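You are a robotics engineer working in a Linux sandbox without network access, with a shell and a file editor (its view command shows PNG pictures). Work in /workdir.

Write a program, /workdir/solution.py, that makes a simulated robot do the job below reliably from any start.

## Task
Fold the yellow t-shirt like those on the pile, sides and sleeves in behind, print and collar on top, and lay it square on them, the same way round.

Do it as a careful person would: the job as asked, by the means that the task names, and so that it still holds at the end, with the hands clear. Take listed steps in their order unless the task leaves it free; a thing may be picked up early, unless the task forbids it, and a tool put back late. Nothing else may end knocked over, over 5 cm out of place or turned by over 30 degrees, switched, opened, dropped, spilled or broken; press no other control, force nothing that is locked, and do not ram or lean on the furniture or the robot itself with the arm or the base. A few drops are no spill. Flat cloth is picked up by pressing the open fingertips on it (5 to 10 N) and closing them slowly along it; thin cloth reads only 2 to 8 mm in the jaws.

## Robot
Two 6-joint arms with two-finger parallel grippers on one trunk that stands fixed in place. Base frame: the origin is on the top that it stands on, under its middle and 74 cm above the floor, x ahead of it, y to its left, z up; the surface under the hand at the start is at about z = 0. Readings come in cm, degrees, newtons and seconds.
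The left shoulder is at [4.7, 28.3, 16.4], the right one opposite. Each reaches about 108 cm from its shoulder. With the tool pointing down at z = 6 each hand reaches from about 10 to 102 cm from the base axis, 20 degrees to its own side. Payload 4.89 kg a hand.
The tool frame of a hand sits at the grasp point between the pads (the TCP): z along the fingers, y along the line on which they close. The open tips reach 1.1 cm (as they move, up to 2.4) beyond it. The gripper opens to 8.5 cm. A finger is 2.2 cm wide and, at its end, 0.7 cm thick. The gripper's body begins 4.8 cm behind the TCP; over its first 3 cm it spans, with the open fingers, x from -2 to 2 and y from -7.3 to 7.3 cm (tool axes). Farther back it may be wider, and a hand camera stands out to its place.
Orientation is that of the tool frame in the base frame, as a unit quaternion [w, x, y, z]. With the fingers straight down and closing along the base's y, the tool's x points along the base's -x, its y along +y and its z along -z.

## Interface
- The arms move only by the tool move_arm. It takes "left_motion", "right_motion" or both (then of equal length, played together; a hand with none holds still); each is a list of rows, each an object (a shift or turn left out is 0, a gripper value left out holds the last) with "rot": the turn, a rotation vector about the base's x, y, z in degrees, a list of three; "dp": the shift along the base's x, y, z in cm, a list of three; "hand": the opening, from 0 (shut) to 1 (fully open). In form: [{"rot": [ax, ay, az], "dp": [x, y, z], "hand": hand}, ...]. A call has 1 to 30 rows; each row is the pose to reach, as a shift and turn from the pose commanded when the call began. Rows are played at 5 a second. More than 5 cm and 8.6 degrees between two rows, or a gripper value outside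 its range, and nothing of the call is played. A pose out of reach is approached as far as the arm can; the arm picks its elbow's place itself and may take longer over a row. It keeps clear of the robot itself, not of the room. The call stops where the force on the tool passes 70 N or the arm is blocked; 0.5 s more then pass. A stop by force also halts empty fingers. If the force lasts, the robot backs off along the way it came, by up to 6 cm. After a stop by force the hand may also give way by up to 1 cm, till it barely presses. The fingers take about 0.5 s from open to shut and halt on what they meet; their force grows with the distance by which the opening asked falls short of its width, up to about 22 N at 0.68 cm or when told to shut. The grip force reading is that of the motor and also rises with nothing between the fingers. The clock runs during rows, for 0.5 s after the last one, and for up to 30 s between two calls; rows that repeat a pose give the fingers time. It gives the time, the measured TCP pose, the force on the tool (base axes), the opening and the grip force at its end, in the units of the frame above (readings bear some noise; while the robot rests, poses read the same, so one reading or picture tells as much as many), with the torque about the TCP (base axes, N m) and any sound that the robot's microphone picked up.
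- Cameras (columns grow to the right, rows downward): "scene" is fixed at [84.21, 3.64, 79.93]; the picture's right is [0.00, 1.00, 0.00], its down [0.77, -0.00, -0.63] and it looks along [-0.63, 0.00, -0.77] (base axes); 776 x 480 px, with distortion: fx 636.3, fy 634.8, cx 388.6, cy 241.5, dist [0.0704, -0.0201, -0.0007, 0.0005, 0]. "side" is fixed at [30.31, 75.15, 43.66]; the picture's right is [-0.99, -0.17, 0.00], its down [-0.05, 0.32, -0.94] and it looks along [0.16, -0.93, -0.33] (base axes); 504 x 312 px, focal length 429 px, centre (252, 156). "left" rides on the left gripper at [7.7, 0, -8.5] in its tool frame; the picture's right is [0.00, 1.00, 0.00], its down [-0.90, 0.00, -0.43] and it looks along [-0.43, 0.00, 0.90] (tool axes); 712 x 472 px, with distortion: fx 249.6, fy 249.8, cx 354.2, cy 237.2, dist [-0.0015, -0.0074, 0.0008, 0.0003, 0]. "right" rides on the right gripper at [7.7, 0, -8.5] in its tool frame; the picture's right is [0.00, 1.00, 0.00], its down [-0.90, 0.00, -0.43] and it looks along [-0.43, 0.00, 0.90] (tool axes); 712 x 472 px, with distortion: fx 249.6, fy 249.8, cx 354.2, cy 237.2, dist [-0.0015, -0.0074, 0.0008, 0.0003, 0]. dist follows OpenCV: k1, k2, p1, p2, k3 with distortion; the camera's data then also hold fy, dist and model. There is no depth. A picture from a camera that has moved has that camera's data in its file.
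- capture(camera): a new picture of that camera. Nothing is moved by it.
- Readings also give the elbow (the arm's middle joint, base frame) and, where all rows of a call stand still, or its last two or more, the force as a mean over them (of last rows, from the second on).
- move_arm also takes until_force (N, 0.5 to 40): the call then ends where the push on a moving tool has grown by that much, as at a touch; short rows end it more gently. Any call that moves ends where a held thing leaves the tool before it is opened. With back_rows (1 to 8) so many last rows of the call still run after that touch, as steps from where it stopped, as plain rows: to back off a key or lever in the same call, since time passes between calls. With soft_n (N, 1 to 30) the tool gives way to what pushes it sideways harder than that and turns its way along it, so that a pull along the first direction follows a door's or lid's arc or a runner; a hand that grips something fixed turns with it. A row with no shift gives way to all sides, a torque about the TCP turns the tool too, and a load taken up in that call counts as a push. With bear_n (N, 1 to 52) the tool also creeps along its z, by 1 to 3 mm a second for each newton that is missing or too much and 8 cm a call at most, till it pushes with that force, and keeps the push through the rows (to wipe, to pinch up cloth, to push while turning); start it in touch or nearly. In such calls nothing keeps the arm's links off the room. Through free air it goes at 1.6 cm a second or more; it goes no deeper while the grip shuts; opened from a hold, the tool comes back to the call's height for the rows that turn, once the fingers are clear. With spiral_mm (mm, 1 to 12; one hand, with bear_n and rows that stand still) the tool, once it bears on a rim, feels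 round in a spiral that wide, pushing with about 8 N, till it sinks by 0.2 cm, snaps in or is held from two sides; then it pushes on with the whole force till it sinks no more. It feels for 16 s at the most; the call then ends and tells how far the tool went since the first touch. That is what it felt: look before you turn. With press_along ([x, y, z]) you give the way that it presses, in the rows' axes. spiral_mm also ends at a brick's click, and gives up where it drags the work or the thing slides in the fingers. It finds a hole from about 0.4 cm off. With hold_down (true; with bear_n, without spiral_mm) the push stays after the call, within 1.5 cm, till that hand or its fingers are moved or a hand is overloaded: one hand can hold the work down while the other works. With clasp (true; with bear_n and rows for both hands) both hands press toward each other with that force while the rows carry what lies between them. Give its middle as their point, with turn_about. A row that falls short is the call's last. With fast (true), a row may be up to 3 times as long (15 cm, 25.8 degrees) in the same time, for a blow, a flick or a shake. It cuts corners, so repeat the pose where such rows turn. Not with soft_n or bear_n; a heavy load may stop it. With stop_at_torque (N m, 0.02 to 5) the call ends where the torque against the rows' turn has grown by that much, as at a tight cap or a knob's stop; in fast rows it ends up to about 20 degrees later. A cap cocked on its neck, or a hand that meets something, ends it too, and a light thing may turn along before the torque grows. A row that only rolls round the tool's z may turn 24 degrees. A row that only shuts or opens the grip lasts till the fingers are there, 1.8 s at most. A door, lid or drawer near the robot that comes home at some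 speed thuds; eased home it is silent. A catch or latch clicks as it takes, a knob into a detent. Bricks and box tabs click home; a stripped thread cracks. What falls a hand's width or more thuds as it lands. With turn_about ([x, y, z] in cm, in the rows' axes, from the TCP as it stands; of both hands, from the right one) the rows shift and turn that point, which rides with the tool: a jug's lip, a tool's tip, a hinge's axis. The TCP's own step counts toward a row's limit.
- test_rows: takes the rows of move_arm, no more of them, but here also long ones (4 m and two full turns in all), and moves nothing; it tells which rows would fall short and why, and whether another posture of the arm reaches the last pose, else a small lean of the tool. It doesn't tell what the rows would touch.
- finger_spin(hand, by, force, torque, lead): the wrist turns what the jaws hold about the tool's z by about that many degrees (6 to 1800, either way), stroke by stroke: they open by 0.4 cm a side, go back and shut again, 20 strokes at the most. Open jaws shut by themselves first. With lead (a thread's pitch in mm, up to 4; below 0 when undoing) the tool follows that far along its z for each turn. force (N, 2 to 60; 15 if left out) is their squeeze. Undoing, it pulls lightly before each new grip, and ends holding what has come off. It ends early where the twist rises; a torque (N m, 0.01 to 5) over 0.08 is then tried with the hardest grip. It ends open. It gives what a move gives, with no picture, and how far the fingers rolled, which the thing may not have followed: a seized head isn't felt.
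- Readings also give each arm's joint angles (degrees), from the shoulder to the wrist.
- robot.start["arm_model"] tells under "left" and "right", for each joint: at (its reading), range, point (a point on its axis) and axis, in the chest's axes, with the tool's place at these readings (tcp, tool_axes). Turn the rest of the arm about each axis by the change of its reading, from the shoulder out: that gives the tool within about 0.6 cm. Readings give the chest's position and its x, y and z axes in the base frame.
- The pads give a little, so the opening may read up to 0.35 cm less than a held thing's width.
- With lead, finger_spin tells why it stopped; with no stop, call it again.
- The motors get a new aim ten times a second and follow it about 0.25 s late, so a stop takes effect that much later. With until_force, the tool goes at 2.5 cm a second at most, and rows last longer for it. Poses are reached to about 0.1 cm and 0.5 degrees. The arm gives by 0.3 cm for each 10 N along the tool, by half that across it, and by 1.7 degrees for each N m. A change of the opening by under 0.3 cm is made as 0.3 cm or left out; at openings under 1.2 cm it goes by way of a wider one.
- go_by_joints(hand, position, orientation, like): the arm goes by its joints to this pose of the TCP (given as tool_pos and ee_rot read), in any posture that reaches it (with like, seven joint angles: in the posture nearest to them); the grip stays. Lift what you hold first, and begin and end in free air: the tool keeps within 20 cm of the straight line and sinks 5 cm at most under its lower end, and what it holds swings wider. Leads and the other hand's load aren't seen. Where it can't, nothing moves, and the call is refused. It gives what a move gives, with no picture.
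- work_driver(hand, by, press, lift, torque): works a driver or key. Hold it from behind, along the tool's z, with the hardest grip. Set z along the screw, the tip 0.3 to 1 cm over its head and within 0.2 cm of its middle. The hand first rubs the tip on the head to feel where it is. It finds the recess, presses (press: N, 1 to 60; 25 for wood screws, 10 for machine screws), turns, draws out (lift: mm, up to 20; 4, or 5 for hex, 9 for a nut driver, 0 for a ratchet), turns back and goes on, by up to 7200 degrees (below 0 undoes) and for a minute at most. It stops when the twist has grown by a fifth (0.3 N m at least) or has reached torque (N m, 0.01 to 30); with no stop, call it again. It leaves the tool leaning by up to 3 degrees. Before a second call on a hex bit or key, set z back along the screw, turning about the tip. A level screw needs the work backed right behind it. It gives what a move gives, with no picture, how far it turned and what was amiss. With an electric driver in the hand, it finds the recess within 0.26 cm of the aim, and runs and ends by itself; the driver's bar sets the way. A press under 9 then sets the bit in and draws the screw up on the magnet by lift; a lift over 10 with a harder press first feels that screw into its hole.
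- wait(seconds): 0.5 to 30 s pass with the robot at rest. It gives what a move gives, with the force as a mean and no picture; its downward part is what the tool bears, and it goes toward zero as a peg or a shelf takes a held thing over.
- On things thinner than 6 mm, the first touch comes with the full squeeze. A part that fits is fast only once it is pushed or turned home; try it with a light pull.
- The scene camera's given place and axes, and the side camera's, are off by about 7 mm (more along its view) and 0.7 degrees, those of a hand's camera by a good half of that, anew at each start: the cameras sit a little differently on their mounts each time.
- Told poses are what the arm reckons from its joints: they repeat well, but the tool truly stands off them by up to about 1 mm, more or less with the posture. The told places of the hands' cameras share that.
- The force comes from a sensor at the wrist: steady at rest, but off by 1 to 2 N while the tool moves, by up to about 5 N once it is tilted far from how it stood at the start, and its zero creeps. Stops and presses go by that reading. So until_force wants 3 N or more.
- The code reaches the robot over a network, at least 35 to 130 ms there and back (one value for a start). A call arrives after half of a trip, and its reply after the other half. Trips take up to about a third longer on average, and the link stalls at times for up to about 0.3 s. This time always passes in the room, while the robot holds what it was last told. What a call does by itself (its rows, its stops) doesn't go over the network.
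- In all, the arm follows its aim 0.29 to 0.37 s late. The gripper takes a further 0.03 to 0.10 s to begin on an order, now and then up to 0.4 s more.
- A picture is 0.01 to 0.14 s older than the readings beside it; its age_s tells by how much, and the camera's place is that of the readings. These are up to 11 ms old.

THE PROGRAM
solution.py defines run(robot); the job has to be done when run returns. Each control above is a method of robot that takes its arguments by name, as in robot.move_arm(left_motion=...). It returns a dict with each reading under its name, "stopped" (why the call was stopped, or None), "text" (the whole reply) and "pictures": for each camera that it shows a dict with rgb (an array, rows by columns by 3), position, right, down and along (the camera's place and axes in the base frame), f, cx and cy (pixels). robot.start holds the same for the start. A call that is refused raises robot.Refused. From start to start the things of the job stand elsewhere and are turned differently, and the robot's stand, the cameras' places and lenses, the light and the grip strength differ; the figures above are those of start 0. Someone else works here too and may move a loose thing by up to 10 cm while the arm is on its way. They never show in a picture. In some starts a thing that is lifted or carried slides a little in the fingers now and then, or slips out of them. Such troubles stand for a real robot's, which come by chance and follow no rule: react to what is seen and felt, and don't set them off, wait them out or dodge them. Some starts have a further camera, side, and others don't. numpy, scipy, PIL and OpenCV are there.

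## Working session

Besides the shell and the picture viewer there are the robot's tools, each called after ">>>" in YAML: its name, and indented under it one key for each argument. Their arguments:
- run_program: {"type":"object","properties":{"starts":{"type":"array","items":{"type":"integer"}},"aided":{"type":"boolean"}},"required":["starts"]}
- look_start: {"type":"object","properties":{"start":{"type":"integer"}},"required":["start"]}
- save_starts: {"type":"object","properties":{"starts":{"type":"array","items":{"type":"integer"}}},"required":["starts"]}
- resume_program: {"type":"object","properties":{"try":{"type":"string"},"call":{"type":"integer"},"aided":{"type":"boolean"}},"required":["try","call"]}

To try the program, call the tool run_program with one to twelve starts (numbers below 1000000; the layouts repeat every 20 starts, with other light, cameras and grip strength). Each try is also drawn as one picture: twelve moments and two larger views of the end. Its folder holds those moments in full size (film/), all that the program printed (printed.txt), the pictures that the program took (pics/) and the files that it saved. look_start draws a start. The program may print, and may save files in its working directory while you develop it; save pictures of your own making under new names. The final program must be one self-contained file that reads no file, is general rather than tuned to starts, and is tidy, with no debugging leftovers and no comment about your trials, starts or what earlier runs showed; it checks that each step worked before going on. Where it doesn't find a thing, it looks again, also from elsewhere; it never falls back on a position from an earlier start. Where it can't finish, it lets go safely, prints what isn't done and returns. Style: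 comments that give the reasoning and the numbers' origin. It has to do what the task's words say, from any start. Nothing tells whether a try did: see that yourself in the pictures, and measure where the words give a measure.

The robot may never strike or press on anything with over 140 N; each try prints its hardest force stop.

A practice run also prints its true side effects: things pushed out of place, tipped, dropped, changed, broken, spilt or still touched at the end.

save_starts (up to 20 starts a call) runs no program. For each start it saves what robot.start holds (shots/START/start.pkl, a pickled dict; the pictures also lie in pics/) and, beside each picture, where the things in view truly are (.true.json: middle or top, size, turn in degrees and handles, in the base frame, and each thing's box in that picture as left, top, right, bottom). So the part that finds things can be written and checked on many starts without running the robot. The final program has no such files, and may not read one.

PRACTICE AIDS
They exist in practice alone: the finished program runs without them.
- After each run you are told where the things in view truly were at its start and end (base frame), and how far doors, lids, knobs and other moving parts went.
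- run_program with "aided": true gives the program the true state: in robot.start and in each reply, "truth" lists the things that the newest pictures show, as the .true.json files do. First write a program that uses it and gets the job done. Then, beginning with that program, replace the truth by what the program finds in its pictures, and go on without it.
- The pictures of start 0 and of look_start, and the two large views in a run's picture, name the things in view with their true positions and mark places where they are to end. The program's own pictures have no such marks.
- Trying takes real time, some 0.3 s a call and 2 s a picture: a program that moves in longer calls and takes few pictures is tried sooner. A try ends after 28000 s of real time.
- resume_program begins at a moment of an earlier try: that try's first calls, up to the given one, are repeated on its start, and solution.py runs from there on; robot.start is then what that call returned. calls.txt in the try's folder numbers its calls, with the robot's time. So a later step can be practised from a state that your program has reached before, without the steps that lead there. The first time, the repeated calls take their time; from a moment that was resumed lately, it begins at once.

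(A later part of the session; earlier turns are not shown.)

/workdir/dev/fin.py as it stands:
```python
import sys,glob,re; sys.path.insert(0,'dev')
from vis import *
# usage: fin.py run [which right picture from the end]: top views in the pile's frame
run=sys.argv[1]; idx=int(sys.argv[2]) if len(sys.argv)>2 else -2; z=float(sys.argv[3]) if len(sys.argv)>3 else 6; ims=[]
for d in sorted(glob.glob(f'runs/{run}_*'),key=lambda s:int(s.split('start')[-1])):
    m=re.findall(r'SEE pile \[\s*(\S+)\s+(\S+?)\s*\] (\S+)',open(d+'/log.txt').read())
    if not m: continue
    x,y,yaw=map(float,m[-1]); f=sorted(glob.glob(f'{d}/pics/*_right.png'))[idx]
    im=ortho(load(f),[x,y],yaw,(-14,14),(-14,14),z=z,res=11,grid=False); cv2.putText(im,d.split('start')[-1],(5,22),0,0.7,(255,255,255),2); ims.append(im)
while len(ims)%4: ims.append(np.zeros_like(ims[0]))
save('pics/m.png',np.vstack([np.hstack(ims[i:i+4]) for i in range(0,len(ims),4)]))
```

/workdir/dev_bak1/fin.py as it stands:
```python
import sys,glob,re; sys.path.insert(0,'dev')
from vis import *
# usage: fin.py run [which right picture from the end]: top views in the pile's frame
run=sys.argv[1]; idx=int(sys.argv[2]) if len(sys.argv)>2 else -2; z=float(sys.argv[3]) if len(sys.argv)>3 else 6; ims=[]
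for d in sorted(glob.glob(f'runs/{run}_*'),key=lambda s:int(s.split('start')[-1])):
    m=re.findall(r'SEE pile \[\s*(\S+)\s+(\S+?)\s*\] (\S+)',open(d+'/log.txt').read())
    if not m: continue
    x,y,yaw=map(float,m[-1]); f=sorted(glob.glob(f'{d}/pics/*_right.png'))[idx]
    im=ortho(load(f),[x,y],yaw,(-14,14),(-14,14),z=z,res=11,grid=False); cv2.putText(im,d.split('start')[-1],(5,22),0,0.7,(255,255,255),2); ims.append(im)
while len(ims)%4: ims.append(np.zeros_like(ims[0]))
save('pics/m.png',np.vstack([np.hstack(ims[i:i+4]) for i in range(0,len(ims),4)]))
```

>>> run_program:
  starts: [4,24,6,26,1,3,12,32,14,34,23,9]
  aided: true

```text
start 4: the program ran to its end; ended at 741 s after 252 calls; force stops 0; side effects: none; picture: runs/029_start4/film.png
truly, at the start (base frame, cm): yellow t-shirt middle [25.2, 6.8, 0.2], its own corners (two of the hem, then the upper outer ends) [[0.8, 14.1, 0.2], [24.8, 32.3, 0.3], [49.6, 12.7, 0.3], [12.9, -15.1, 0.3]], the middle of its top edge [36.0, -7.5, 0.2], 100% lying open; silk primula pot middle [82.6, 20.4, 6.5], turned -135.0 degrees
truly, at the end (base frame, cm): yellow t-shirt middle [41.8, 14.8, 1.2], its own corners (two of the hem, then the upper outer ends) [[47.8, 23.5, 1.4], [52.0, 16.8, 1.3], [41.6, 19.0, 2.2], [47.2, 13.5, 1.0]], the middle of its top edge [49.0, 19.1, 2.3], 25% lying open; silk primula pot middle [82.6, 20.4, 6.5], turned -135.0 degrees
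Stopped: the hands don't get a hold of the cloth. Not done: laying it on the pile.

start 24: the program ran to its end; ended at 751 s after 237 calls; force stops 0; side effects: none; picture: runs/029_start24/film.png
truly, at the start (base frame, cm): yellow t-shirt middle [25.2, 6.8, 0.2], its own corners (two of the hem, then the upper outer ends) [[0.8, 14.1, 0.2], [24.8, 32.3, 0.3], [49.6, 12.7, 0.3], [12.9, -15.1, 0.3]], the middle of its top edge [36.0, -7.5, 0.2], 100% lying open
truly, at the end (base frame, cm): yellow t-shirt middle [39.8, 18.4, 1.1], its own corners (two of the hem, then the upper outer ends) [[44.6, 27.9, 1.1], [49.1, 20.8, 1.2], [39.0, 22.4, 1.5], [44.1, 16.5, 1.0]], the middle of its top edge [46.8, 23.2, 1.4], 26% lying open; silk primula pot middle [82.6, 20.4, 6.5], turned -135.0 degrees
Stopped: the hands don't get a hold of the cloth. Not done: laying it on the pile.

start 6: the program ran to its end; ended at 303 s after 130 calls; force stops 0; side effects: none; picture: runs/029_start6/film.png
truly, at the start (base frame, cm): yellow t-shirt middle [28.9, 3.7, 0.2], its own corners (two of the hem, then the upper outer ends) [[7.2, 17.0, 0.2], [35.1, 28.3, 0.3], [54.0, 3.0, 0.3], [11.4, -14.4, 0.3]], the middle of its top edge [35.7, -13.0, 0.2], 100% lying open; silk primula pot middle [82.6, 13.3, 6.5], turned -135.0 degrees
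truly, at the end (base frame, cm): yellow t-shirt middle [-9.1, -20.7, 5.7], its own corners (two of the hem, then the upper outer ends) [[0.6, -24.5, 4.5], [-9.1, -30.2, 4.2], [-5.4, -18.6, 5.5], [-10.1, -23.7, 5.9]], the middle of its top edge [-4.5, -28.1, 4.4], 24% lying open; folded yellow t-shirt middle [-8.8, -21.0, 3.0], turned -145.0 degrees; folded yellow t-shirt middle [-9.1, -21.7, 1.0], turned -148.0 degrees
The shirt lies folded on the pile.

start 26: the program ran to its end; ended at 296 s after 131 calls; force stops 0; side effects: none; picture: runs/029_start26/film.png
truly, at the start (base frame, cm): yellow t-shirt middle [28.9, 3.7, 0.2], its own corners (two of the hem, then the upper outer ends) [[7.2, 17.0, 0.2], [35.1, 28.3, 0.3], [54.0, 3.0, 0.3], [11.4, -14.4, 0.3]], the middle of its top edge [35.7, -13.0, 0.2], 100% lying open; silk primula pot middle [82.6, 13.3, 6.5], turned -135.0 degrees
truly, at the end (base frame, cm): yellow t-shirt middle [-9.0, -20.8, 5.5], its own corners (two of the hem, then the upper outer ends) [[-1.5, -26.1, 5.9], [-7.5, -30.9, 5.3], [-4.3, -20.1, 5.6], [-9.8, -23.6, 5.4]], the middle of its top edge [-4.0, -28.3, 5.8], 26% lying open; folded yellow t-shirt middle [-8.8, -21.0, 3.0], turned -145.0 degrees; folded yellow t-shirt middle [-9.1, -21.7, 1.0], turned -148.0 degrees
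The shirt lies folded on the pile.

start 1: the program ran to its end; ended at 187 s after 118 calls; force stops 0; side effects: none; picture: runs/029_start1/film.png
truly, at the start (base frame, cm): yellow t-shirt middle [37.3, 14.2, 0.2], its own corners (two of the hem, then the upper outer ends) [[17.0, -1.1, 0.2], [16.6, 29.0, 0.3], [47.1, 37.3, 0.3], [47.7, -8.7, 0.3]], the middle of its top edge [55.3, 14.4, 0.2], 100% lying open; silk primula pot middle [74.0, 62.8, 6.5], turned -90.0 degrees; folded yellow t-shirt middle [46.0, -28.3, 3.0], turned -96.0 degrees; folded yellow t-shirt middle [46.5, -29.0, 1.0], turned -98.0 degrees
truly, at the end (base frame, cm): yellow t-shirt middle [45.5, -28.4, 5.6], its own corners (two of the hem, then the upper outer ends) [[54.7, -25.5, 5.7], [54.0, -33.6, 5.2], [46.8, -22.9, 6.7], [47.5, -32.6, 5.4]], the middle of its top edge [54.5, -29.6, 5.1], 24% lying open; folded yellow t-shirt middle [46.0, -28.3, 3.0], turned -96.0 degrees; folded yellow t-shirt middle [46.5, -29.0, 1.0], turned -98.0 degrees
The shirt lies folded on the pile.

start 3: the program ran to its end; ended at 231 s after 126 calls; force stops 0; side effects: none; picture: runs/029_start3/film.png
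truly, at the start (base frame, cm): yellow t-shirt middle [33.3, -5.9, 0.2], its own corners (two of the hem, then the upper outer ends) [[13.4, -21.8, 0.2], [12.2, 8.3, 0.3], [42.4, 17.5, 0.3], [44.3, -28.5, 0.3]], the middle of its top edge [51.3, -5.1, 0.2], 100% lying open; silk primula pot middle [64.0, 47.8, 6.5], turned -90.0 degrees; folded yellow t-shirt middle [33.2, -44.9, 3.0], turned -63.0 degrees; folded yellow t-shirt middle [34.0, -45.1, 1.0], turned -66.0 degrees
truly, at the end (base frame, cm): yellow t-shirt middle [32.8, -45.4, 5.6], its own corners (two of the hem, then the upper outer ends) [[38.7, -38.1, 5.5], [40.8, -45.2, 4.9], [32.0, -41.5, 5.7], [36.4, -47.0, 4.6]], the middle of its top edge [40.4, -41.3, 4.7], 24% lying open; folded yellow t-shirt middle [33.2, -44.9, 3.0], turned -63.0 degrees; folded yellow t-shirt middle [34.0, -45.1, 1.0], turned -66.0 degrees
The shirt lies folded on the pile.

start 12: the program ran to its end; ended at 205 s after 117 calls; force stops 0; side effects: none; picture: runs/029_start12/film.png
truly, at the start (base frame, cm): yellow t-shirt middle [40.7, 9.4, 0.2], its own corners (two of the hem, then the upper outer ends) [[16.9, 0.3, 0.2], [24.9, 29.4, 0.2], [56.6, 28.9, 0.3], [44.3, -15.5, 0.3]], the middle of its top edge [58.0, 4.6, 0.2], 100% lying open; silk primula pot middle [74.0, 57.8, 6.5], turned -90.0 degrees; folded yellow t-shirt middle [27.3, -23.9, 3.0], turned -117.0 degrees; folded yellow t-shirt middle [27.1, -24.8, 1.0], turned -120.0 degrees
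truly, at the end (base frame, cm): yellow t-shirt middle [26.6, -24.0, 5.6], its own corners (two of the hem, then the upper outer ends) [[37.5, -23.5, 5.6], [32.0, -30.7, 5.1], [29.2, -20.7, 5.5], [26.7, -27.8, 5.5]], the middle of its top edge [34.4, -27.8, 5.9], 24% lying open; folded yellow t-shirt middle [27.3, -23.9, 3.0], turned -117.0 degrees; folded yellow t-shirt middle [27.1, -24.8, 1.0], turned -120.0 degrees
The shirt lies folded on the pile.

start 32: the program ran to its end; ended at 197 s after 118 calls; force stops 0; side effects: none; picture: runs/029_start32/film.png
truly, at the start (base frame, cm): yellow t-shirt middle [40.7, 9.4, 0.2], its own corners (two of the hem, then the upper outer ends) [[16.9, 0.3, 0.2], [24.9, 29.4, 0.2], [56.6, 28.9, 0.3], [44.3, -15.5, 0.3]], the middle of its top edge [58.0, 4.6, 0.2], 100% lying open; silk primula pot middle [74.0, 57.8, 6.5], turned -90.0 degrees; folded yellow t-shirt middle [27.3, -23.9, 3.0], turned -117.0 degrees
truly, at the end (base frame, cm): yellow t-shirt middle [26.4, -24.0, 5.7], its own corners (two of the hem, then the upper outer ends) [[36.4, -24.6, 4.5], [32.5, -30.8, 5.5], [30.6, -21.0, 6.4], [26.2, -29.3, 5.6]], the middle of its top edge [33.4, -27.7, 4.8], 23% lying open; folded yellow t-shirt middle [27.3, -23.9, 3.0], turned -117.0 degrees; folded yellow t-shirt middle [27.1, -24.8, 1.0], turned -120.0 degrees
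The shirt lies folded on the pile.

start 14: the program ran to its end; ended at 266 s after 158 calls; force stops 0; side effects: none; picture: runs/029_start14/film.png
truly, at the start (base frame, cm): yellow t-shirt middle [31.1, -8.3, 0.2], its own corners (two of the hem, then the upper outer ends) [[12.5, -25.7, 0.2], [9.0, 4.2, 0.3], [38.4, 15.7, 0.3], [43.8, -30.0, 0.3]], the middle of its top edge [49.0, -6.2, 0.2], 100% lying open; silk primula pot middle [69.0, 42.8, 6.5], turned -90.0 degrees
truly, at the end (base frame, cm): yellow t-shirt middle [25.5, -45.0, 5.9], its own corners (two of the hem, then the upper outer ends) [[33.8, -45.3, 4.5], [30.3, -51.6, 5.0], [27.9, -41.9, 6.1], [25.7, -49.5, 5.7]], the middle of its top edge [31.5, -49.9, 4.9], 22% lying open; folded yellow t-shirt middle [25.9, -45.4, 3.0], turned -116.0 degrees; folded yellow t-shirt middle [25.7, -46.3, 1.0], turned -118.0 degrees
The shirt lies folded on the pile.

start 34: the program ran to its end; ended at 196 s after 117 calls; force stops 0; side effects: none; picture: runs/029_start34/film.png
truly, at the start (base frame, cm): yellow t-shirt middle [31.1, -8.3, 0.2], its own corners (two of the hem, then the upper outer ends) [[12.5, -25.7, 0.2], [9.0, 4.2, 0.3], [38.4, 15.7, 0.3], [43.8, -30.0, 0.3]], the middle of its top edge [49.0, -6.2, 0.2], 100% lying open; silk primula pot middle [69.0, 42.8, 6.5], turned -90.0 degrees
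truly, at the end (base frame, cm): yellow t-shirt middle [25.5, -45.3, 5.7], its own corners (two of the hem, then the upper outer ends) [[35.1, -44.8, 5.1], [30.4, -54.7, 4.5], [25.8, -44.3, 5.3], [26.4, -47.5, 4.6]], the middle of its top edge [33.3, -50.0, 4.3], 26% lying open; folded yellow t-shirt middle [25.9, -45.5, 3.0], turned -116.0 degrees; folded yellow t-shirt middle [25.7, -46.4, 1.0], turned -118.0 degrees
The shirt lies folded on the pile.

start 23: the program ran to its end; ended at 239 s after 131 calls; force stops 0; side effects: none; picture: runs/029_start23/film.png
truly, at the start (base frame, cm): yellow t-shirt middle [33.3, -5.9, 0.2], its own corners (two of the hem, then the upper outer ends) [[13.4, -21.8, 0.2], [12.2, 8.3, 0.3], [42.4, 17.5, 0.3], [44.3, -28.5, 0.3]], the middle of its top edge [51.3, -5.1, 0.2], 100% lying open; silk primula pot middle [64.0, 47.8, 6.5], turned -90.0 degrees; folded yellow t-shirt middle [33.2, -44.9, 3.0], turned -63.0 degrees; folded yellow t-shirt middle [34.0, -45.1, 1.0], turned -66.0 degrees
truly, at the end (base frame, cm): yellow t-shirt middle [32.6, -45.5, 5.6], its own corners (two of the hem, then the upper outer ends) [[38.9, -38.4, 4.8], [41.8, -45.5, 5.1], [30.6, -41.4, 5.7], [35.0, -46.9, 5.6]], the middle of its top edge [41.4, -41.9, 4.3], 25% lying open; folded yellow t-shirt middle [33.2, -44.9, 3.0], turned -63.0 degrees; folded yellow t-shirt middle [34.0, -45.1, 1.0], turned -66.0 degrees
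The shirt lies folded on the pile.

start 9: the program ran to its end; ended at 213 s after 118 calls; force stops 0; side effects: none; picture: runs/029_start9/film.png
truly, at the start (base frame, cm): yellow t-shirt middle [32.0, -5.3, 0.2], its own corners (two of the hem, then the upper outer ends) [[13.7, -23.0, 0.2], [9.6, 6.8, 0.2], [38.9, 18.8, 0.3], [45.1, -26.8, 0.3]], the middle of its top edge [49.8, -2.9, 0.2], 100% lying open; folded yellow t-shirt middle [34.7, -49.1, 3.0], turned -71.0 degrees; folded yellow t-shirt middle [35.4, -49.1, 1.0], turned -74.0 degrees; silk primula pot middle [64.0, 42.8, 6.5], turned -90.0 degrees
truly, at the end (base frame, cm): yellow t-shirt middle [34.4, -49.3, 5.5], its own corners (two of the hem, then the upper outer ends) [[41.5, -42.3, 5.1], [44.8, -51.6, 5.0], [34.7, -44.7, 5.7], [38.6, -52.1, 4.9]], the middle of its top edge [43.3, -47.0, 5.4], 26% lying open; folded yellow t-shirt middle [34.7, -49.1, 3.0], turned -71.0 degrees; folded yellow t-shirt middle [35.4, -49.1, 1.0], turned -74.0 degrees; silk primula pot middle [64.0, 42.8, 6.5], turned -90.0 degrees
The shirt lies folded on the pile.
```

```bash
cd /workdir; python3 dev/fin.py 029 -1; grep "MOVED\|VETO\|POOR\|unclear\|TROUBLE\|PUT\|grip\|fall short" runs/029_*/log.txt | grep -v "held thing" | cut -c10-260; grep "SEE shirt_on" runs/029_*/log.txt
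```

```text
start1/log.txt:   grip 0 (40, 0, 0) (40, 0, 0)
start1/log.txt:   grip 0 (40, 0, 0) (40, 0, 0)
start1/log.txt:   grip 0 (40, 0, 0) (40, 0, 0)
start12/log.txt:   grip 0 (40, 0, 0) (10, 32, 0)
start12/log.txt:   grip 0 (40, 0, 0) (10, 32, 0)
start12/log.txt:   grip 0 (40, 0, 0) (10, 32, 0)
start14/log.txt:   grip 0 (50, 16, 0) (30, 16, 0)
start14/log.txt:   grip 0 (50, 16, 0) (30, 16, 0)
start14/log.txt:   grip 0 (50, 24, 0) (30, 16, 0)
start14/log.txt:    right hand would fall short: row 14, 15, 16, 17, 18, 19, 20, 21, 22, 23, 24, 25, 26, 27, 28, 29, 30 (row 14: the arm would meet the robot's body; short by 0.8 cm and 0.0 degrees; another posture of the arm reaches the last pose)
start14/log.txt:   VETO -1.46
start14/log.txt:   grip 0 (50, 24, 0) (20, 16, 0)
start14/log.txt:   POOR PINCH
start14/log.txt:   PUT BACK
start14/log.txt:   grip 0 (40, 32, 0) (20, 16, 0)
start14/log.txt:   POOR PINCH
start14/log.txt:   PUT BACK
start14/log.txt:   grip 0 (40, 32, 0) (20, 16, 0)
start23/log.txt:   grip 0 (30, 8, 180) (40, 8, 0)
start23/log.txt:   grip 0 (30, 8, 180) (40, 8, 0)
start23/log.txt:   grip 0 (30, 8, 180) (40, 8, 0)
start23/log.txt:    left hand would fall short: row 25, 26, 27, 28, 29, 30 (row 25: the arm would meet the other arm; short by 2.1 cm and 3.0 degrees; another posture of the arm reaches the last pose)
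start23/log.txt:   VETO 0.44
start23/log.txt:   grip 0 (30, 8, 180) (40, 16, 0)
start24/log.txt:   grip -90 (40, 0, 0) (40, 0, 180)
start24/log.txt:   grip -90 (40, 0, 0) (40, 0, 180)
start24/log.txt:   grip -90 (40, 0, 0) (40, 0, 180)
start24/log.txt:   POOR PINCH
start24/log.txt:   PUT BACK
start24/log.txt:   grip -90 (40, 0, 0) (40, 0, 180)
start24/log.txt:   POOR PINCH
start24/log.txt:   PUT BACK
start24/log.txt:   grip -90 (40, 0, 0) (40, 0, 180)
start24/log.txt:   POOR PINCH
start24/log.txt:   PUT BACK
start24/log.txt:   grip -90 (40, 0, 0) (40, 0, 180)
start24/log.txt:   POOR PINCH
start24/log.txt:   PUT BACK
start24/log.txt:   grip -90 (40, 0, 0) (40, 0, 180)
start24/log.txt:   POOR PINCH
start24/log.txt:   PUT BACK
start24/log.txt:   grip -90 (40, 0, 0) (40, 0, 180)
start24/log.txt:   POOR PINCH
start24/log.txt:   PUT BACK
start24/log.txt:   grip -90 (40, 0, 0) (40, 0, 180)
start24/log.txt:   POOR PINCH
start24/log.txt:   PUT BACK
start26/log.txt:   grip 0 (40, 0, 0) (40, 0, 180)
start26/log.txt:   grip 0 (40, 0, 0) (40, 0, 180)
start26/log.txt:   grip 0 (40, 0, 0) (40, 0, 180)
start3/log.txt:   grip 0 (30, 8, 180) (30, 8, 0)
start3/log.txt:   grip 0 (30, 8, 180) (40, 8, 0)
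start3/log.txt:   grip 0 (30, 8, 180) (40, 8, 0)
start3/log.txt:    left hand would fall short: row 25, 26, 27, 28, 29, 30 (row 25: the arm would meet the other arm; short by 1.5 cm and 2.0 degrees; another posture of the arm reaches the last pose)
start3/log.txt:   VETO 0.45
start3/log.txt:   grip 0 (30, 8, 180) (40, 16, 0)
start32/log.txt:   grip 0 (40, 0, 0) (10, 24, 0)
start32/log.txt:   grip 0 (40, 0, 0) (10, 24, 0)
start32/log.txt:   grip 0 (40, 0, 0) (10, 24, 0)
start34/log.txt:   grip 0 (50, 0, 0) (50, 8, 0)
start34/log.txt:   grip 0 (50, 8, 0) (50, 8, 0)
start34/log.txt:   grip 0 (50, 16, 0) (20, 16, 0)
start4/log.txt:   grip -90 (40, 0, 0) (40, 0, 180)
start4/log.txt:   grip -90 (40, 0, 0) (40, 0, 180)
start4/log.txt:   grip -90 (40, 0, 0) (40, 0, 180)
start4/log.txt:   grip -90 (40, 0, 0) (40, 0, 180)
start4/log.txt:   POOR PINCH
start4/log.txt:   PUT BACK
start4/log.txt:   grip -90 (40, 0, 0) (40, 0, 180)
start4/log.txt:   POOR PINCH
start4/log.txt:   PUT BACK
start4/log.txt:   grip -90 (40, 0, 0) (40, 0, 180)
start4/log.txt:   POOR PINCH
start4/log.txt:   PUT BACK
start4/log.txt:   grip -90 (40, 0, 0) (40, 0, 180)
start4/log.txt:   POOR PINCH
start4/log.txt:   PUT BACK
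start4/log.txt:   grip -90 (40, 0, 0) (40, 0, 180)
start4/log.txt:   POOR PINCH
start4/log.txt:   PUT BACK
start4/log.txt:   grip -90 (40, 0, 0) (40, 0, 180)
start4/log.txt:   POOR PINCH
start4/log.txt:   PUT BACK
start4/log.txt:   grip -90 (40, 0, 0) (40, 0, 180)
start4/log.txt:   POOR PINCH
start4/log.txt:   PUT BACK
start6/log.txt:   grip 0 (40, 0, 0) (40, 0, 180)
start6/log.txt:   grip 0 (40, 0, 0) (40, 0, 180)
start6/log.txt:   grip 0 (40, 0, 0) (40, 0, 180)
start9/log.txt:   grip 0 (40, 8, 180) (40, 0, 0)
start9/log.txt:   grip 0 (40, 8, 180) (40, 0, 0)
start9/log.txt:   grip 0 (40, 8, 180) (40, 0, 0)
runs/029_start1/log.txt:   SEE shirt_on_the_pile [ 46.08 -28.49] -6.44 17.16 16.69 0.56 0.96 1.0
runs/029_start12/log.txt:   SEE shirt_on_the_pile [ 26.99 -24.23] -23.66 16.8 16.84 0.8 0.96 0.93
runs/029_start14/log.txt:   SEE shirt_on_the_pile [ 25.71 -44.98] -30.01 16.86 16.72 0.42 0.94 0.93
runs/029_start23/log.txt:   SEE shirt_on_the_pile [ 33.12 -45.34] 28.37 17.2 16.62 0.46 0.96 1.0
runs/029_start26/log.txt:   SEE shirt_on_the_pile [ -8.91 -21.3 ] -55.97 17.66 17.38 0.37 0.96 0.96
runs/029_start3/log.txt:   SEE shirt_on_the_pile [ 33.24 -45.35] 29.12 17.01 17.49 0.53 0.95 1.0
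runs/029_start32/log.txt:   SEE shirt_on_the_pile [ 27.01 -24.18] -27.72 16.86 16.1 0.3 0.98 1.0
runs/029_start34/log.txt:   SEE shirt_on_the_pile [ 25.78 -45.3 ] -28.11 17.08 18.28 0.51 0.96 0.94
runs/029_start6/log.txt:   SEE shirt_on_the_pile [ -8.8  -20.81] -55.44 16.99 17.2 0.44 0.96 0.97
runs/029_start9/log.txt:   SEE shirt_on_the_pile [ 34.68 -49.15] 17.41 17.46 17.08 0.43 0.97 1.0
```

View /workdir/pics/m.png

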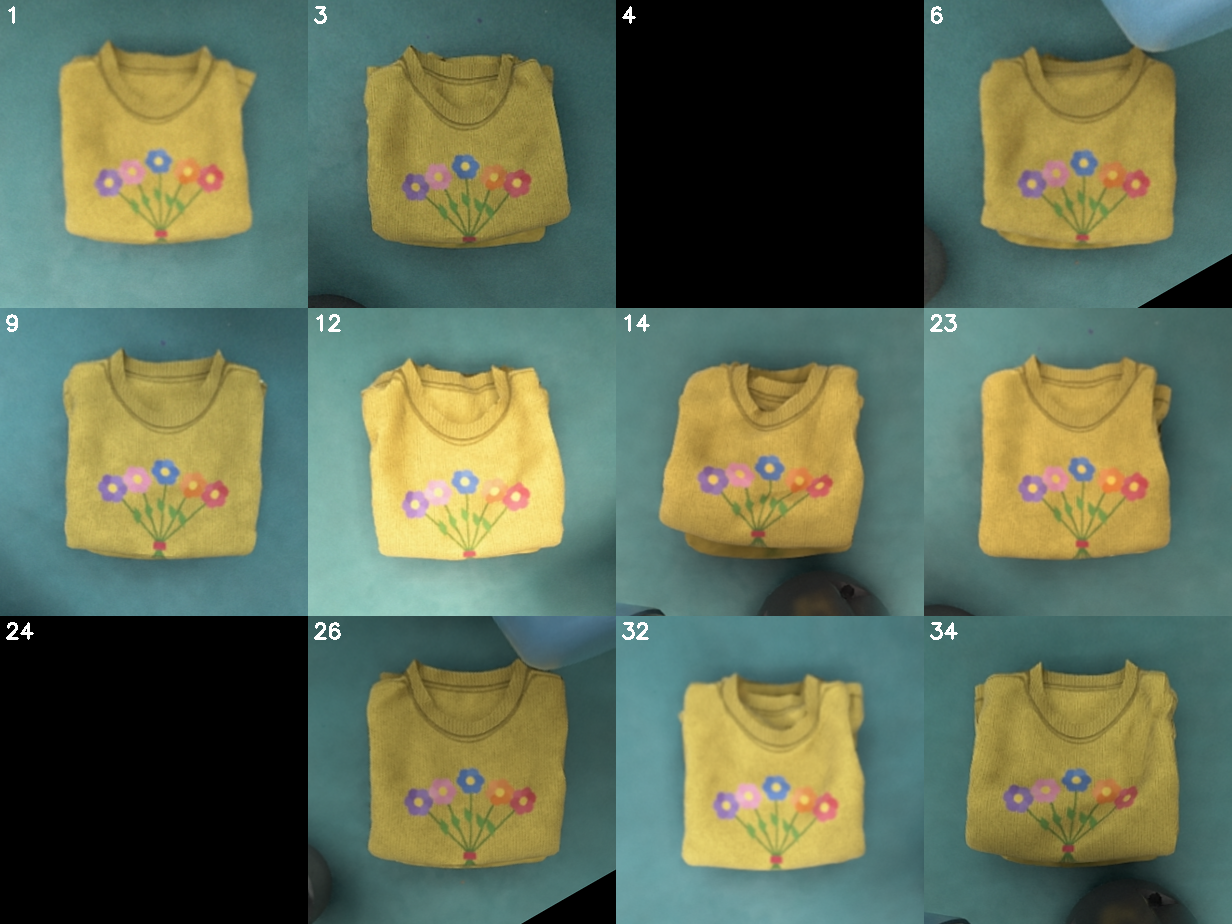

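```bash
cd /workdir && for s in 4 24 14; do echo "== $s"; sed -n '/SEE folded_shirt/,$p' runs/029_start$s/log.txt | grep "press\|pinch\|SEE turned\|SEE folded" | tail -n +4 | cut -c1-150 | head -24; done; for s in 1 3 6 9 12 23 26 32 34; do echo "== $s"; sed -n '/SEE folded_shirt/,$p' runs/029_start$s/log.txt | grep -B1 "pinch" | grep -v "^--" | cut -c1-150; done
```

```text
== 4
   SEE folded_shirt [42.55 14.62] 222.37 19.6 16.4 0.72 0.95 1.0
[288.9] press | l [28.  36.  22.  -0.2] F[ 0.2  0.3 -0.3] w2.88 | r [42.6 14.6  0.3 63.9] F[ 0.1  0.5 -0.5] w8.51
[290.4] press | l [28.  36.  22.  -0.2] F[0.1 0.4 0.1] w2.88 | r [42.6 14.7 -0.4 63.9] F[ 0.2 -0.9  8.6] w8.57
   SEE folded_shirt [42.09 14.75] 211.72 19.88 16.8 0.52 0.96 1.0
[306.2] press | l [ 32.2  16.9   1.7 -58.2] F[ 0.4 -0.2  0.2] w8.05 | r [ 39.6   5.    1.7 121.7] F[-0.2  0.9  0.4] w8.21
[307.3] press | l [ 32.2  16.9   0.6 -58.3] F[-2.4 -1.2  5.3] w8.15 | r [ 39.5   5.    0.7 121.8] F[-2.4 -2.4  6.5] w8.32
[310.1] pinch | l [ 34.9  18.5   0.7 -58.7] F[-1.2 -1.8  9.6] w0.76 | r [ 42.4   6.6   0.6 121.5] F[-0.9  1.3  9.7] w0.72
   SEE turned_shirt [42.61 15.32] 30.86 17.94 16.44 0.29 0.98 1.0
[380.8] press | l [ 48.6  19.    2.5 -59.4] F[-0.9 -0.4  1. ] w5.83 | r [ 36.4  11.6   2.4 121.1] F[-1.4  0.7  1.1] w5.76
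[381.9] press | l [ 48.9  19.    1.3 -59.4] F[1.3 0.3 4.8] w5.92 | r [ 36.5  11.7   1.3 120.6] F[-3.  -0.8  5.3] w5.83
[384.6] pinch | l [ 47.   18.    0.4 -58.7] F[2.1 1.8 7.6] w0.4 | r [ 38.2  12.8   0.4 121.1] F[-4.2 -0.4  6.6] w0.4
   SEE turned_shirt [42.61 15.39] 30.91 17.48 16.52 0.44 0.97 1.0
[439.4] press | l [ 48.5  18.9   2.4 -59. ] F[-0.3 -0.6  0.9] w5.89 | r [ 36.8  11.9   2.5 120.5] F[-0.8  0.6  1.1] w5.8
[440.5] press | l [ 48.6  19.1   1.3 -59.1] F[0.6 0.1 4. ] w5.92 | r [ 36.5  11.8   1.3 121. ] F[-3.1 -1.2  4.3] w5.89
[443.2] pinch | l [ 46.8  17.9   0.4 -59.1] F[2.8 1.2 7.9] w0.4 | r [ 38.4  12.9   0.4 121.1] F[-3.6  0.9  8. ] w0.43
   SEE turned_shirt [42.6  15.37] 31.09 17.5 16.51 0.34 0.97 1.0
[491.3] press | l [ 48.6  19.    2.4 -58.8] F[ 0.5 -1.3  1. ] w5.92 | r [ 36.7  11.8   2.5 121.2] F[-0.9  0.9  1.2] w5.83
[492.4] press | l [ 48.6  19.    1.3 -58.9] F[2.  0.9 5.4] w5.96 | r [ 36.5  11.8   1.3 121.3] F[-3.1 -1.2  4.4] w5.92
[495.1] pinch | l [ 46.9  17.9   0.5 -58.7] F[1.9 1.2 7.7] w0.4 | r [ 38.4  12.9   0.4 121.2] F[-3.2 -0.8  8.4] w0.49
   SEE turned_shirt [42.63 15.29] 31.4 17.46 16.38 0.37 0.97 1.0
[557.1] press | l [ 48.5  18.9   2.4 -58.7] F[-0.1 -1.1  0.5] w5.92 | r [ 36.8  11.7   2.4 121.5] F[-1.9  1.   1.4] w5.99
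[558.9] press | l [ 48.6  18.9   1.4 -58.8] F[0.6 0.7 3.8] w5.99 | r [ 36.7  11.7   1.3 121.3] F[-2.7 -0.5  5.1] w5.89
[561.6] pinch | l [ 46.8  17.9   0.5 -58.7] F[1.6 0.6 7.3] w0.43 | r [ 38.5  12.8   0.5 121.3] F[-4.1 -1.2  9.6] w0.49
   SEE turned_shirt [42.62 15.18] 31.28 17.57 16.35 0.37 0.97 1.0
== 24
   SEE folded_shirt [39.18 17.97] 215.13 19.88 17.72 0.48 0.96 0.99
[297.1] press | l [ 29.2  19.5   1.6 -54.8] F[-0.8  0.5  0.4] w8.08 | r [ 37.3   8.1   1.7 125. ] F[ 0.7 -0.3 -0.6] w8.2
[298.3] press | l [ 29.2  19.4   0.6 -55.2] F[-3.9 -0.9  5.1] w8.16 | r [ 37.2   8.    0.6 125.1] F[-1.3 -2.7  5.2] w8.28
[301.1] pinch | l [ 31.8  21.3   0.5 -54.6] F[-2.2 -2.3  8.4] w0.76 | r [ 39.9   9.9   0.6 125.2] F[-0.9 -1.1  8.1] w0.88
   SEE turned_shirt [39.84 18.51] 34.96 17.82 17.4 0.31 0.98 0.99
[364.2] press | l [ 45.7  22.6   2.5 -55.3] F[-1.2  0.2 -1. ] w6.0 | r [ 34.1  14.4   2.5 124.7] F[ 1.6 -0.8 -0.9] w5.84
[366.1] press | l [ 45.7  22.6   1.2 -54.6] F[-0.8  2.3  2.2] w5.8 | r [ 34.   14.5   1.3 125.3] F[ 0.  -2.7  2.9] w5.88
[368.9] pinch | l [ 44.   21.4   0.5 -55.2] F[0.3 0.9 7.1] w0.48 | r [ 35.8  15.6   0.5 124.6] F[-1.  -2.   7.1] w0.44
   SEE turned_shirt [39.79 18.43] 35.16 17.22 17.32 0.37 0.97 1.0
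[418.7] press | l [ 45.3  22.3   2.5 -55.1] F[-1.3 -0.5 -1. ] w5.68 | r [ 34.3  14.5   2.5 125.2] F[ 1.5 -1.1 -0.4] w5.84
[419.9] press | l [ 45.5  22.4   1.3 -55.2] F[0.7 1.6 2.8] w5.76 | r [ 34.2  14.5   1.3 125.2] F[-0.6 -2.   3.9] w5.88
[422.7] pinch | l [ 43.7  21.1   0.5 -54.5] F[-0.2  0.4  7. ] w0.36 | r [ 35.8  15.6   0.5 125.2] F[-2.1 -3.2  7.9] w0.72
   SEE turned_shirt [39.92 18.5 ] 35.47 16.97 17.19 0.33 0.96 1.0
[484.1] press | l [ 45.3  22.4   2.4 -54.3] F[-1.6  0.4 -1. ] w5.92 | r [ 34.4  14.7   2.5 125.6] F[ 1.3 -0.8 -0.8] w5.76
[485.3] press | l [ 45.4  22.4   1.3 -54.6] F[1.  1.3 2.9] w5.96 | r [ 34.5  14.6   1.3 125.5] F[-0.4 -2.1  3.5] w5.8
[488.1] pinch | l [ 43.7  21.1   0.5 -54.7] F[0.1 0.2 7.8] w0.44 | r [ 36.2  15.8   0.5 125.5] F[-1.7 -2.1  7.8] w0.6
   SEE turned_shirt [39.89 18.59] 35.01 17.1 17.15 0.27 0.96 1.0
[536.5] press | l [ 45.4  22.4   2.4 -54.9] F[-0.7 -0.3 -0.2] w5.96 | r [ 34.4  14.7   2.4 125.1] F[ 1.6 -0.6 -0.8] w5.88
[537.7] press | l [ 45.5  22.5   1.4 -54.9] F[0.3 0.6 3.5] w6.0 | r [ 34.3  14.7   1.3 125. ] F[ 0.3 -3.4  3.5] w5.96
[540.5] pinch | l [ 43.7  21.3   0.5 -55.1] F[0.2 0.7 6.8] w0.4 | r [ 36.   15.9   0.5 124.9] F[-2.9 -3.8  8.3] w0.72
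   SEE turned_shirt [39.96 18.68] 34.87 17.07 17.11 0.3 0.96 1.0
[601.7] press | l [ 45.5  22.5   2.4 -55. ] F[-1.  -0.5 -0.2] w5.84 | r [ 34.5  14.8   2.5 124.8] F[ 1.7 -0.7 -1.1] w5.92
[602.9] press | l [ 45.6  22.6   1.3 -55.1] F[1.8 0.7 3.8] w5.88 | r [ 34.4  14.9   1.3 125. ] F[-0.8 -2.   3.6] w5.96
[605.7] pinch | l [ 43.8  21.4   0.5 -55.3] F[0.4 0.9 7.1] w0.44 | r [ 36.   16.    0.5 124.9] F[-1.5 -1.8  5.4] w0.68
== 14
   SEE folded_shirt [45.02 -6.08] 150.28 19.66 17.24 0.54 0.97 1.0
[142.0] press | l [  42.4    3.5    1.7 -119.9] F[ 0.2 -0.6  0. ] w7.99 | r [35.4 -8.6  1.7 60.2] F[-0.5  0.  -1.4] w8.21
[143.2] press | l [  42.2    3.6    0.6 -119.9] F[-2.   0.8  4.9] w8.1 | r [35.3 -8.6  0.6 60.3] F[-3.7  1.1  3.6] w8.29
[146.6] pinch | l [  45.     2.     0.6 -119.3] F[-2.5  1.   9.5] w0.81 | r [ 38.  -10.1   0.6  60.2] F[-1.4  2.7  8.7] w0.81
   SEE turned_shirt [45.25 -6.1 ] -30.84 17.86 16.98 0.38 0.98 0.98
   SEE turned_shirt [45.22 -6.09] -30.91 17.84 16.96 0.38 0.98 0.98
[192.3] press | l [ 49.7  -1.    2.4 -30.8] F[ 0.2 -3.7  0.1] w5.85 | r [ 42.8 -12.4   2.5 -30.9] F[0.8 0.9 0.8] w5.85
[193.4] press | l [ 49.8  -0.9   1.3 -30.9] F[ 0.6 -0.8  4.3] w5.92 | r [ 42.8 -12.5   1.2 -31.1] F[-0.8 -0.7  4.1] w5.92
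[196.2] pinch | l [ 48.6  -2.6   0.6 -31. ] F[2.2 0.2 8.5] w0.81 | r [ 43.9 -10.6   0.6 -31.1] F[-0.6  0.3  8.9] w0.48
   SEE turned_shirt [45.35 -6.1 ] -31.74 17.8 16.4 0.37 0.97 0.97
[217.8] press | l [ 49.8  -1.3   2.4 -31.8] F[-0.1 -3.1  0.5] w5.92 | r [ 43.1 -12.1   2.4 -32. ] F[0.8 1.  0.2] w5.81
[219.1] press | l [ 49.8  -1.3   1.3 -31.7] F[ 2.4 -1.3  4.6] w5.96 | r [ 43.  -12.2   1.3 -31.6] F[-1.1 -0.9  5. ] w5.88
[221.8] pinch | l [ 48.7  -3.    0.6 -31.5] F[ 1.2 -0.4  8.1] w0.67 | r [ 44.  -10.5   0.5 -31.5] F[ 0.2 -0.7  7.6] w0.52
   SEE turned_shirt [45.41 -5.96] -31.01 17.78 16.45 0.46 0.97 0.98
[243.8] press | l [ 49.7  -1.1   2.4 -30.9] F[ 0.1 -3.3  0.7] w5.85 | r [ 43.2 -12.1   2.5 -30.8] F[0.5 0.7 0.6] w5.81
[245.0] press | l [ 49.9  -1.    1.4 -31. ] F[ 0.5 -1.1  4.4] w5.92 | r [ 43.1 -12.1   1.3 -31.5] F[-1.3 -1.1  4.2] w5.88
[247.8] pinch | l [ 48.7  -2.8   0.6 -31.2] F[ 3.1 -0.1  8.3] w0.81 | r [ 44.2 -10.3   0.5 -30.7] F[ 0.3 -1.   7.8] w0.55
== 1
[135.6] press | l [ 42.4  23.1   0.6 -99.9] F[-3.8  0.1  5.6] w8.23 | r [40.   9.3  0.6 80.2] F[-2.4  2.2  2.6] w8.17
[138.5] pinch | l [  45.7   22.5    0.5 -100.2] F[ 0.4  0.6 12.7] w0.84 | r [43.1  8.8  0.5 79.9] F[-1.5  1.1  9.1] w0.8
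[167.6] press | l [ 52.   20.8   1.3 -10.5] F[-1.6  2.7  5.5] w6.01 | r [ 49.8   8.3   1.3 -10.1] F[-2.1 -3.2  1.6] w5.92
[170.2] pinch | l [ 51.7  18.7   0.7 -10.4] F[-1.   3.6 10.8] w0.88 | r [ 50.2  10.4   0.7 -10.1] F[-0.7 -4.1  9.6] w0.76
== 3
[156.0] press | l [ 31.8  -3.9   0.7 -42.6] F[-1.9 -2.   5.7] w8.13 | r [ 42.2 -13.2   0.5 137.5] F[-2.8 -2.8  4. ] w8.13
[158.7] pinch | l [ 34.1  -1.5   0.7 -42.5] F[-0.7 -2.3 12.1] w0.71 | r [ 44.3 -10.9   0.5 137.4] F[-3.8 -0.9  9.3] w0.8
[209.9] press | l [  38.9    3.3    1.3 -131.6] F[-2.4  1.1  3.1] w5.75 | r [49.1 -5.6  1.3 48.4] F[ 0.7 -0.3  4.5] w5.8
[212.6] pinch | l [  40.5    2.     0.6 -131. ] F[-3.8  2.7  8.2] w0.84 | r [47.6 -4.2  0.7 49. ] F[ 1.8 -1.3  8.5] w0.71
== 6
[234.7] press | l [ 28.6  15.4   0.6 -84. ] F[-3.1  0.6  5.3] w8.24 | r [30.1  1.5  0.6 95.7] F[-3.4 -0.3  5. ] w8.24
[237.5] pinch | l [ 31.8  15.7   0.6 -84.2] F[-2.2 -1.9  8.3] w0.92 | r [33.2  1.9  0.6 95.7] F[-2.6  1.5  9.3] w0.85
[274.4] press | l [38.3 16.3  1.3  4.1] F[-0.2  2.3  3.5] w6.05 | r [  39.3    2.6    1.3 -176.3] F[ 0.  -3.2  3.9] w5.99
[277.2] pinch | l [38.4 14.2  0.6  4.1] F[0.4 2.3 7.9] w0.65 | r [  39.1    4.7    0.6 -175.7] F[-0.3 -2.8  6.6] w0.79
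== 9
[156.0] press | l [ 29.1   0.    0.7 -63.4] F[-2.4 -1.4  5.6] w8.12 | r [ 35.4 -12.5   0.6 116.6] F[-3.  -1.8  4.6] w8.15
[159.3] pinch | l [ 32.    1.4   0.6 -63.2] F[-2.1  0.1  9.9] w0.8 | r [ 38.2 -11.    0.5 116.8] F[-3.1 -1.9  9.5] w0.77
[191.8] press | l [  37.1    3.6    1.3 -152.7] F[-1.4  2.5  3.7] w5.81 | r [43.2 -8.1  1.3 27. ] F[ 0.7 -0.6  3.4] w5.84
[194.5] pinch | l [  38.1    1.8    0.6 -152.9] F[-2.1  3.   7.8] w0.84 | r [42.3 -6.4  0.7 27.3] F[ 0.6 -1.8  8.9] w0.8
== 12
[147.0] press | l [  50.1   18.9    0.7 -128.6] F[-2.   3.   4.9] w8.2 | r [41.4  7.9  0.6 51.7] F[-0.9  1.   3.9] w8.12
[150.4] pinch | l [  52.6   16.9    0.7 -128.2] F[-1.8  0.1 11.5] w0.76 | r [44.   5.9  0.6 51.6] F[-1.   0.2  9.4] w0.84
[183.4] press | l [ 57.5  12.3   1.3 -39.6] F[0.6 1.  4.4] w5.92 | r [ 48.9   1.9   1.4 -39.9] F[-4.  -1.3  4.6] w5.96
[186.2] pinch | l [ 56.1  10.7   0.6 -39.8] F[0.8 2.3 8.9] w0.69 | r [ 50.2   3.6   0.7 -39.9] F[-4.  -2.5  6.8] w0.69
== 23
[164.7] press | l [ 31.6  -4.4   0.7 -40.4] F[-2.8 -1.   4.5] w8.12 | r [ 42.3 -13.4   0.6 139.8] F[-2.9 -2.6  4.7] w8.32
[167.4] pinch | l [ 33.8  -1.8   0.6 -40.3] F[-0.7  2.3 10.3] w0.8 | r [ 44.3 -10.9   0.6 139.7] F[-2.4 -2.5  8.5] w0.8
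[218.0] press | l [  37.9    2.5    1.3 -131.9] F[-0.5  0.9  2.8] w5.88 | r [47.7 -6.1  1.4 48.9] F[ 2.1 -2.5  4.5] w5.96
[220.7] pinch | l [  39.5    1.2    0.7 -131.7] F[-1.9  2.5  8.7] w0.68 | r [46.1 -4.7  0.6 48.2] F[ 2.1 -2.7  7.1] w0.8
== 26
[229.4] press | l [ 31.3  18.    0.5 -83.3] F[-2.2 -0.1  5.7] w8.21 | r [32.9  4.   0.6 96.4] F[-2.6  1.5  6.6] w8.13
[232.9] pinch | l [ 34.3  18.2   0.5 -83.6] F[-2.1 -1.5 11.1] w0.68 | r [35.9  4.5  0.6 96.7] F[-2.8  2.3 11.7] w0.81
[269.4] press | l [40.  18.7  1.3  6.2] F[-1.   2.4  4.8] w5.91 | r [  41.4    5.1    1.3 -173.5] F[0.4 0.1 3.1] w5.81
[272.2] pinch | l [40.1 16.6  0.7  6.6] F[-0.8  2.7  8.4] w0.89 | r [  41.2    7.2    0.7 -173.5] F[ 0.8 -1.3  7.2] w0.76
== 32
[142.0] press | l [  51.5   16.     0.6 -136.7] F[-1.9  1.1  5.1] w8.16 | r [41.3  6.5  0.7 43.1] F[-2.4  5.2  8.1] w8.31
[144.7] pinch | l [  53.8   13.7    0.5 -136.9] F[0.6 1.  9.2] w0.81 | r [43.5  4.1  0.5 43.2] F[-2.2  4.9 10. ] w0.72
[176.4] press | l [ 57.5   8.9   1.3 -48.1] F[0.9 4.5 3.1] w5.91 | r [ 48.2   0.6   1.4 -48.1] F[-3.5  2.   4.6] w5.91
[179.2] pinch | l [ 55.9   7.5   0.6 -48.1] F[1.8 4.7 8.5] w0.81 | r [ 49.7   2.    0.7 -48.1] F[-3.6  2.1  8.9] w0.72
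== 34
[140.3] press | l [  42.8    3.7    0.6 -121.8] F[-3.4  0.6  5.5] w8.19 | r [35.3 -8.1  0.7 58.3] F[-1.5  2.8  5.5] w8.33
[143.8] pinch | l [  45.5    2.     0.6 -122.2] F[-2.2 -0.6  9.4] w0.8 | r [38.2 -9.8  0.6 57.8] F[-1.6  2.3 10.8] w0.66
[175.4] press | l [ 50.9  -0.3   1.3 -34.7] F[0.9 4.  3.5] w5.95 | r [ 42.2 -12.5   1.3 -35.1] F[-2.3 -3.   5.6] w5.92
[178.1] pinch | l [ 49.6  -1.9   0.6 -34.9] F[2.4 4.4 9.4] w0.73 | r [ 43.4 -10.9   0.6 -34.6] F[-3.2 -3.2  8.7] w0.77
```

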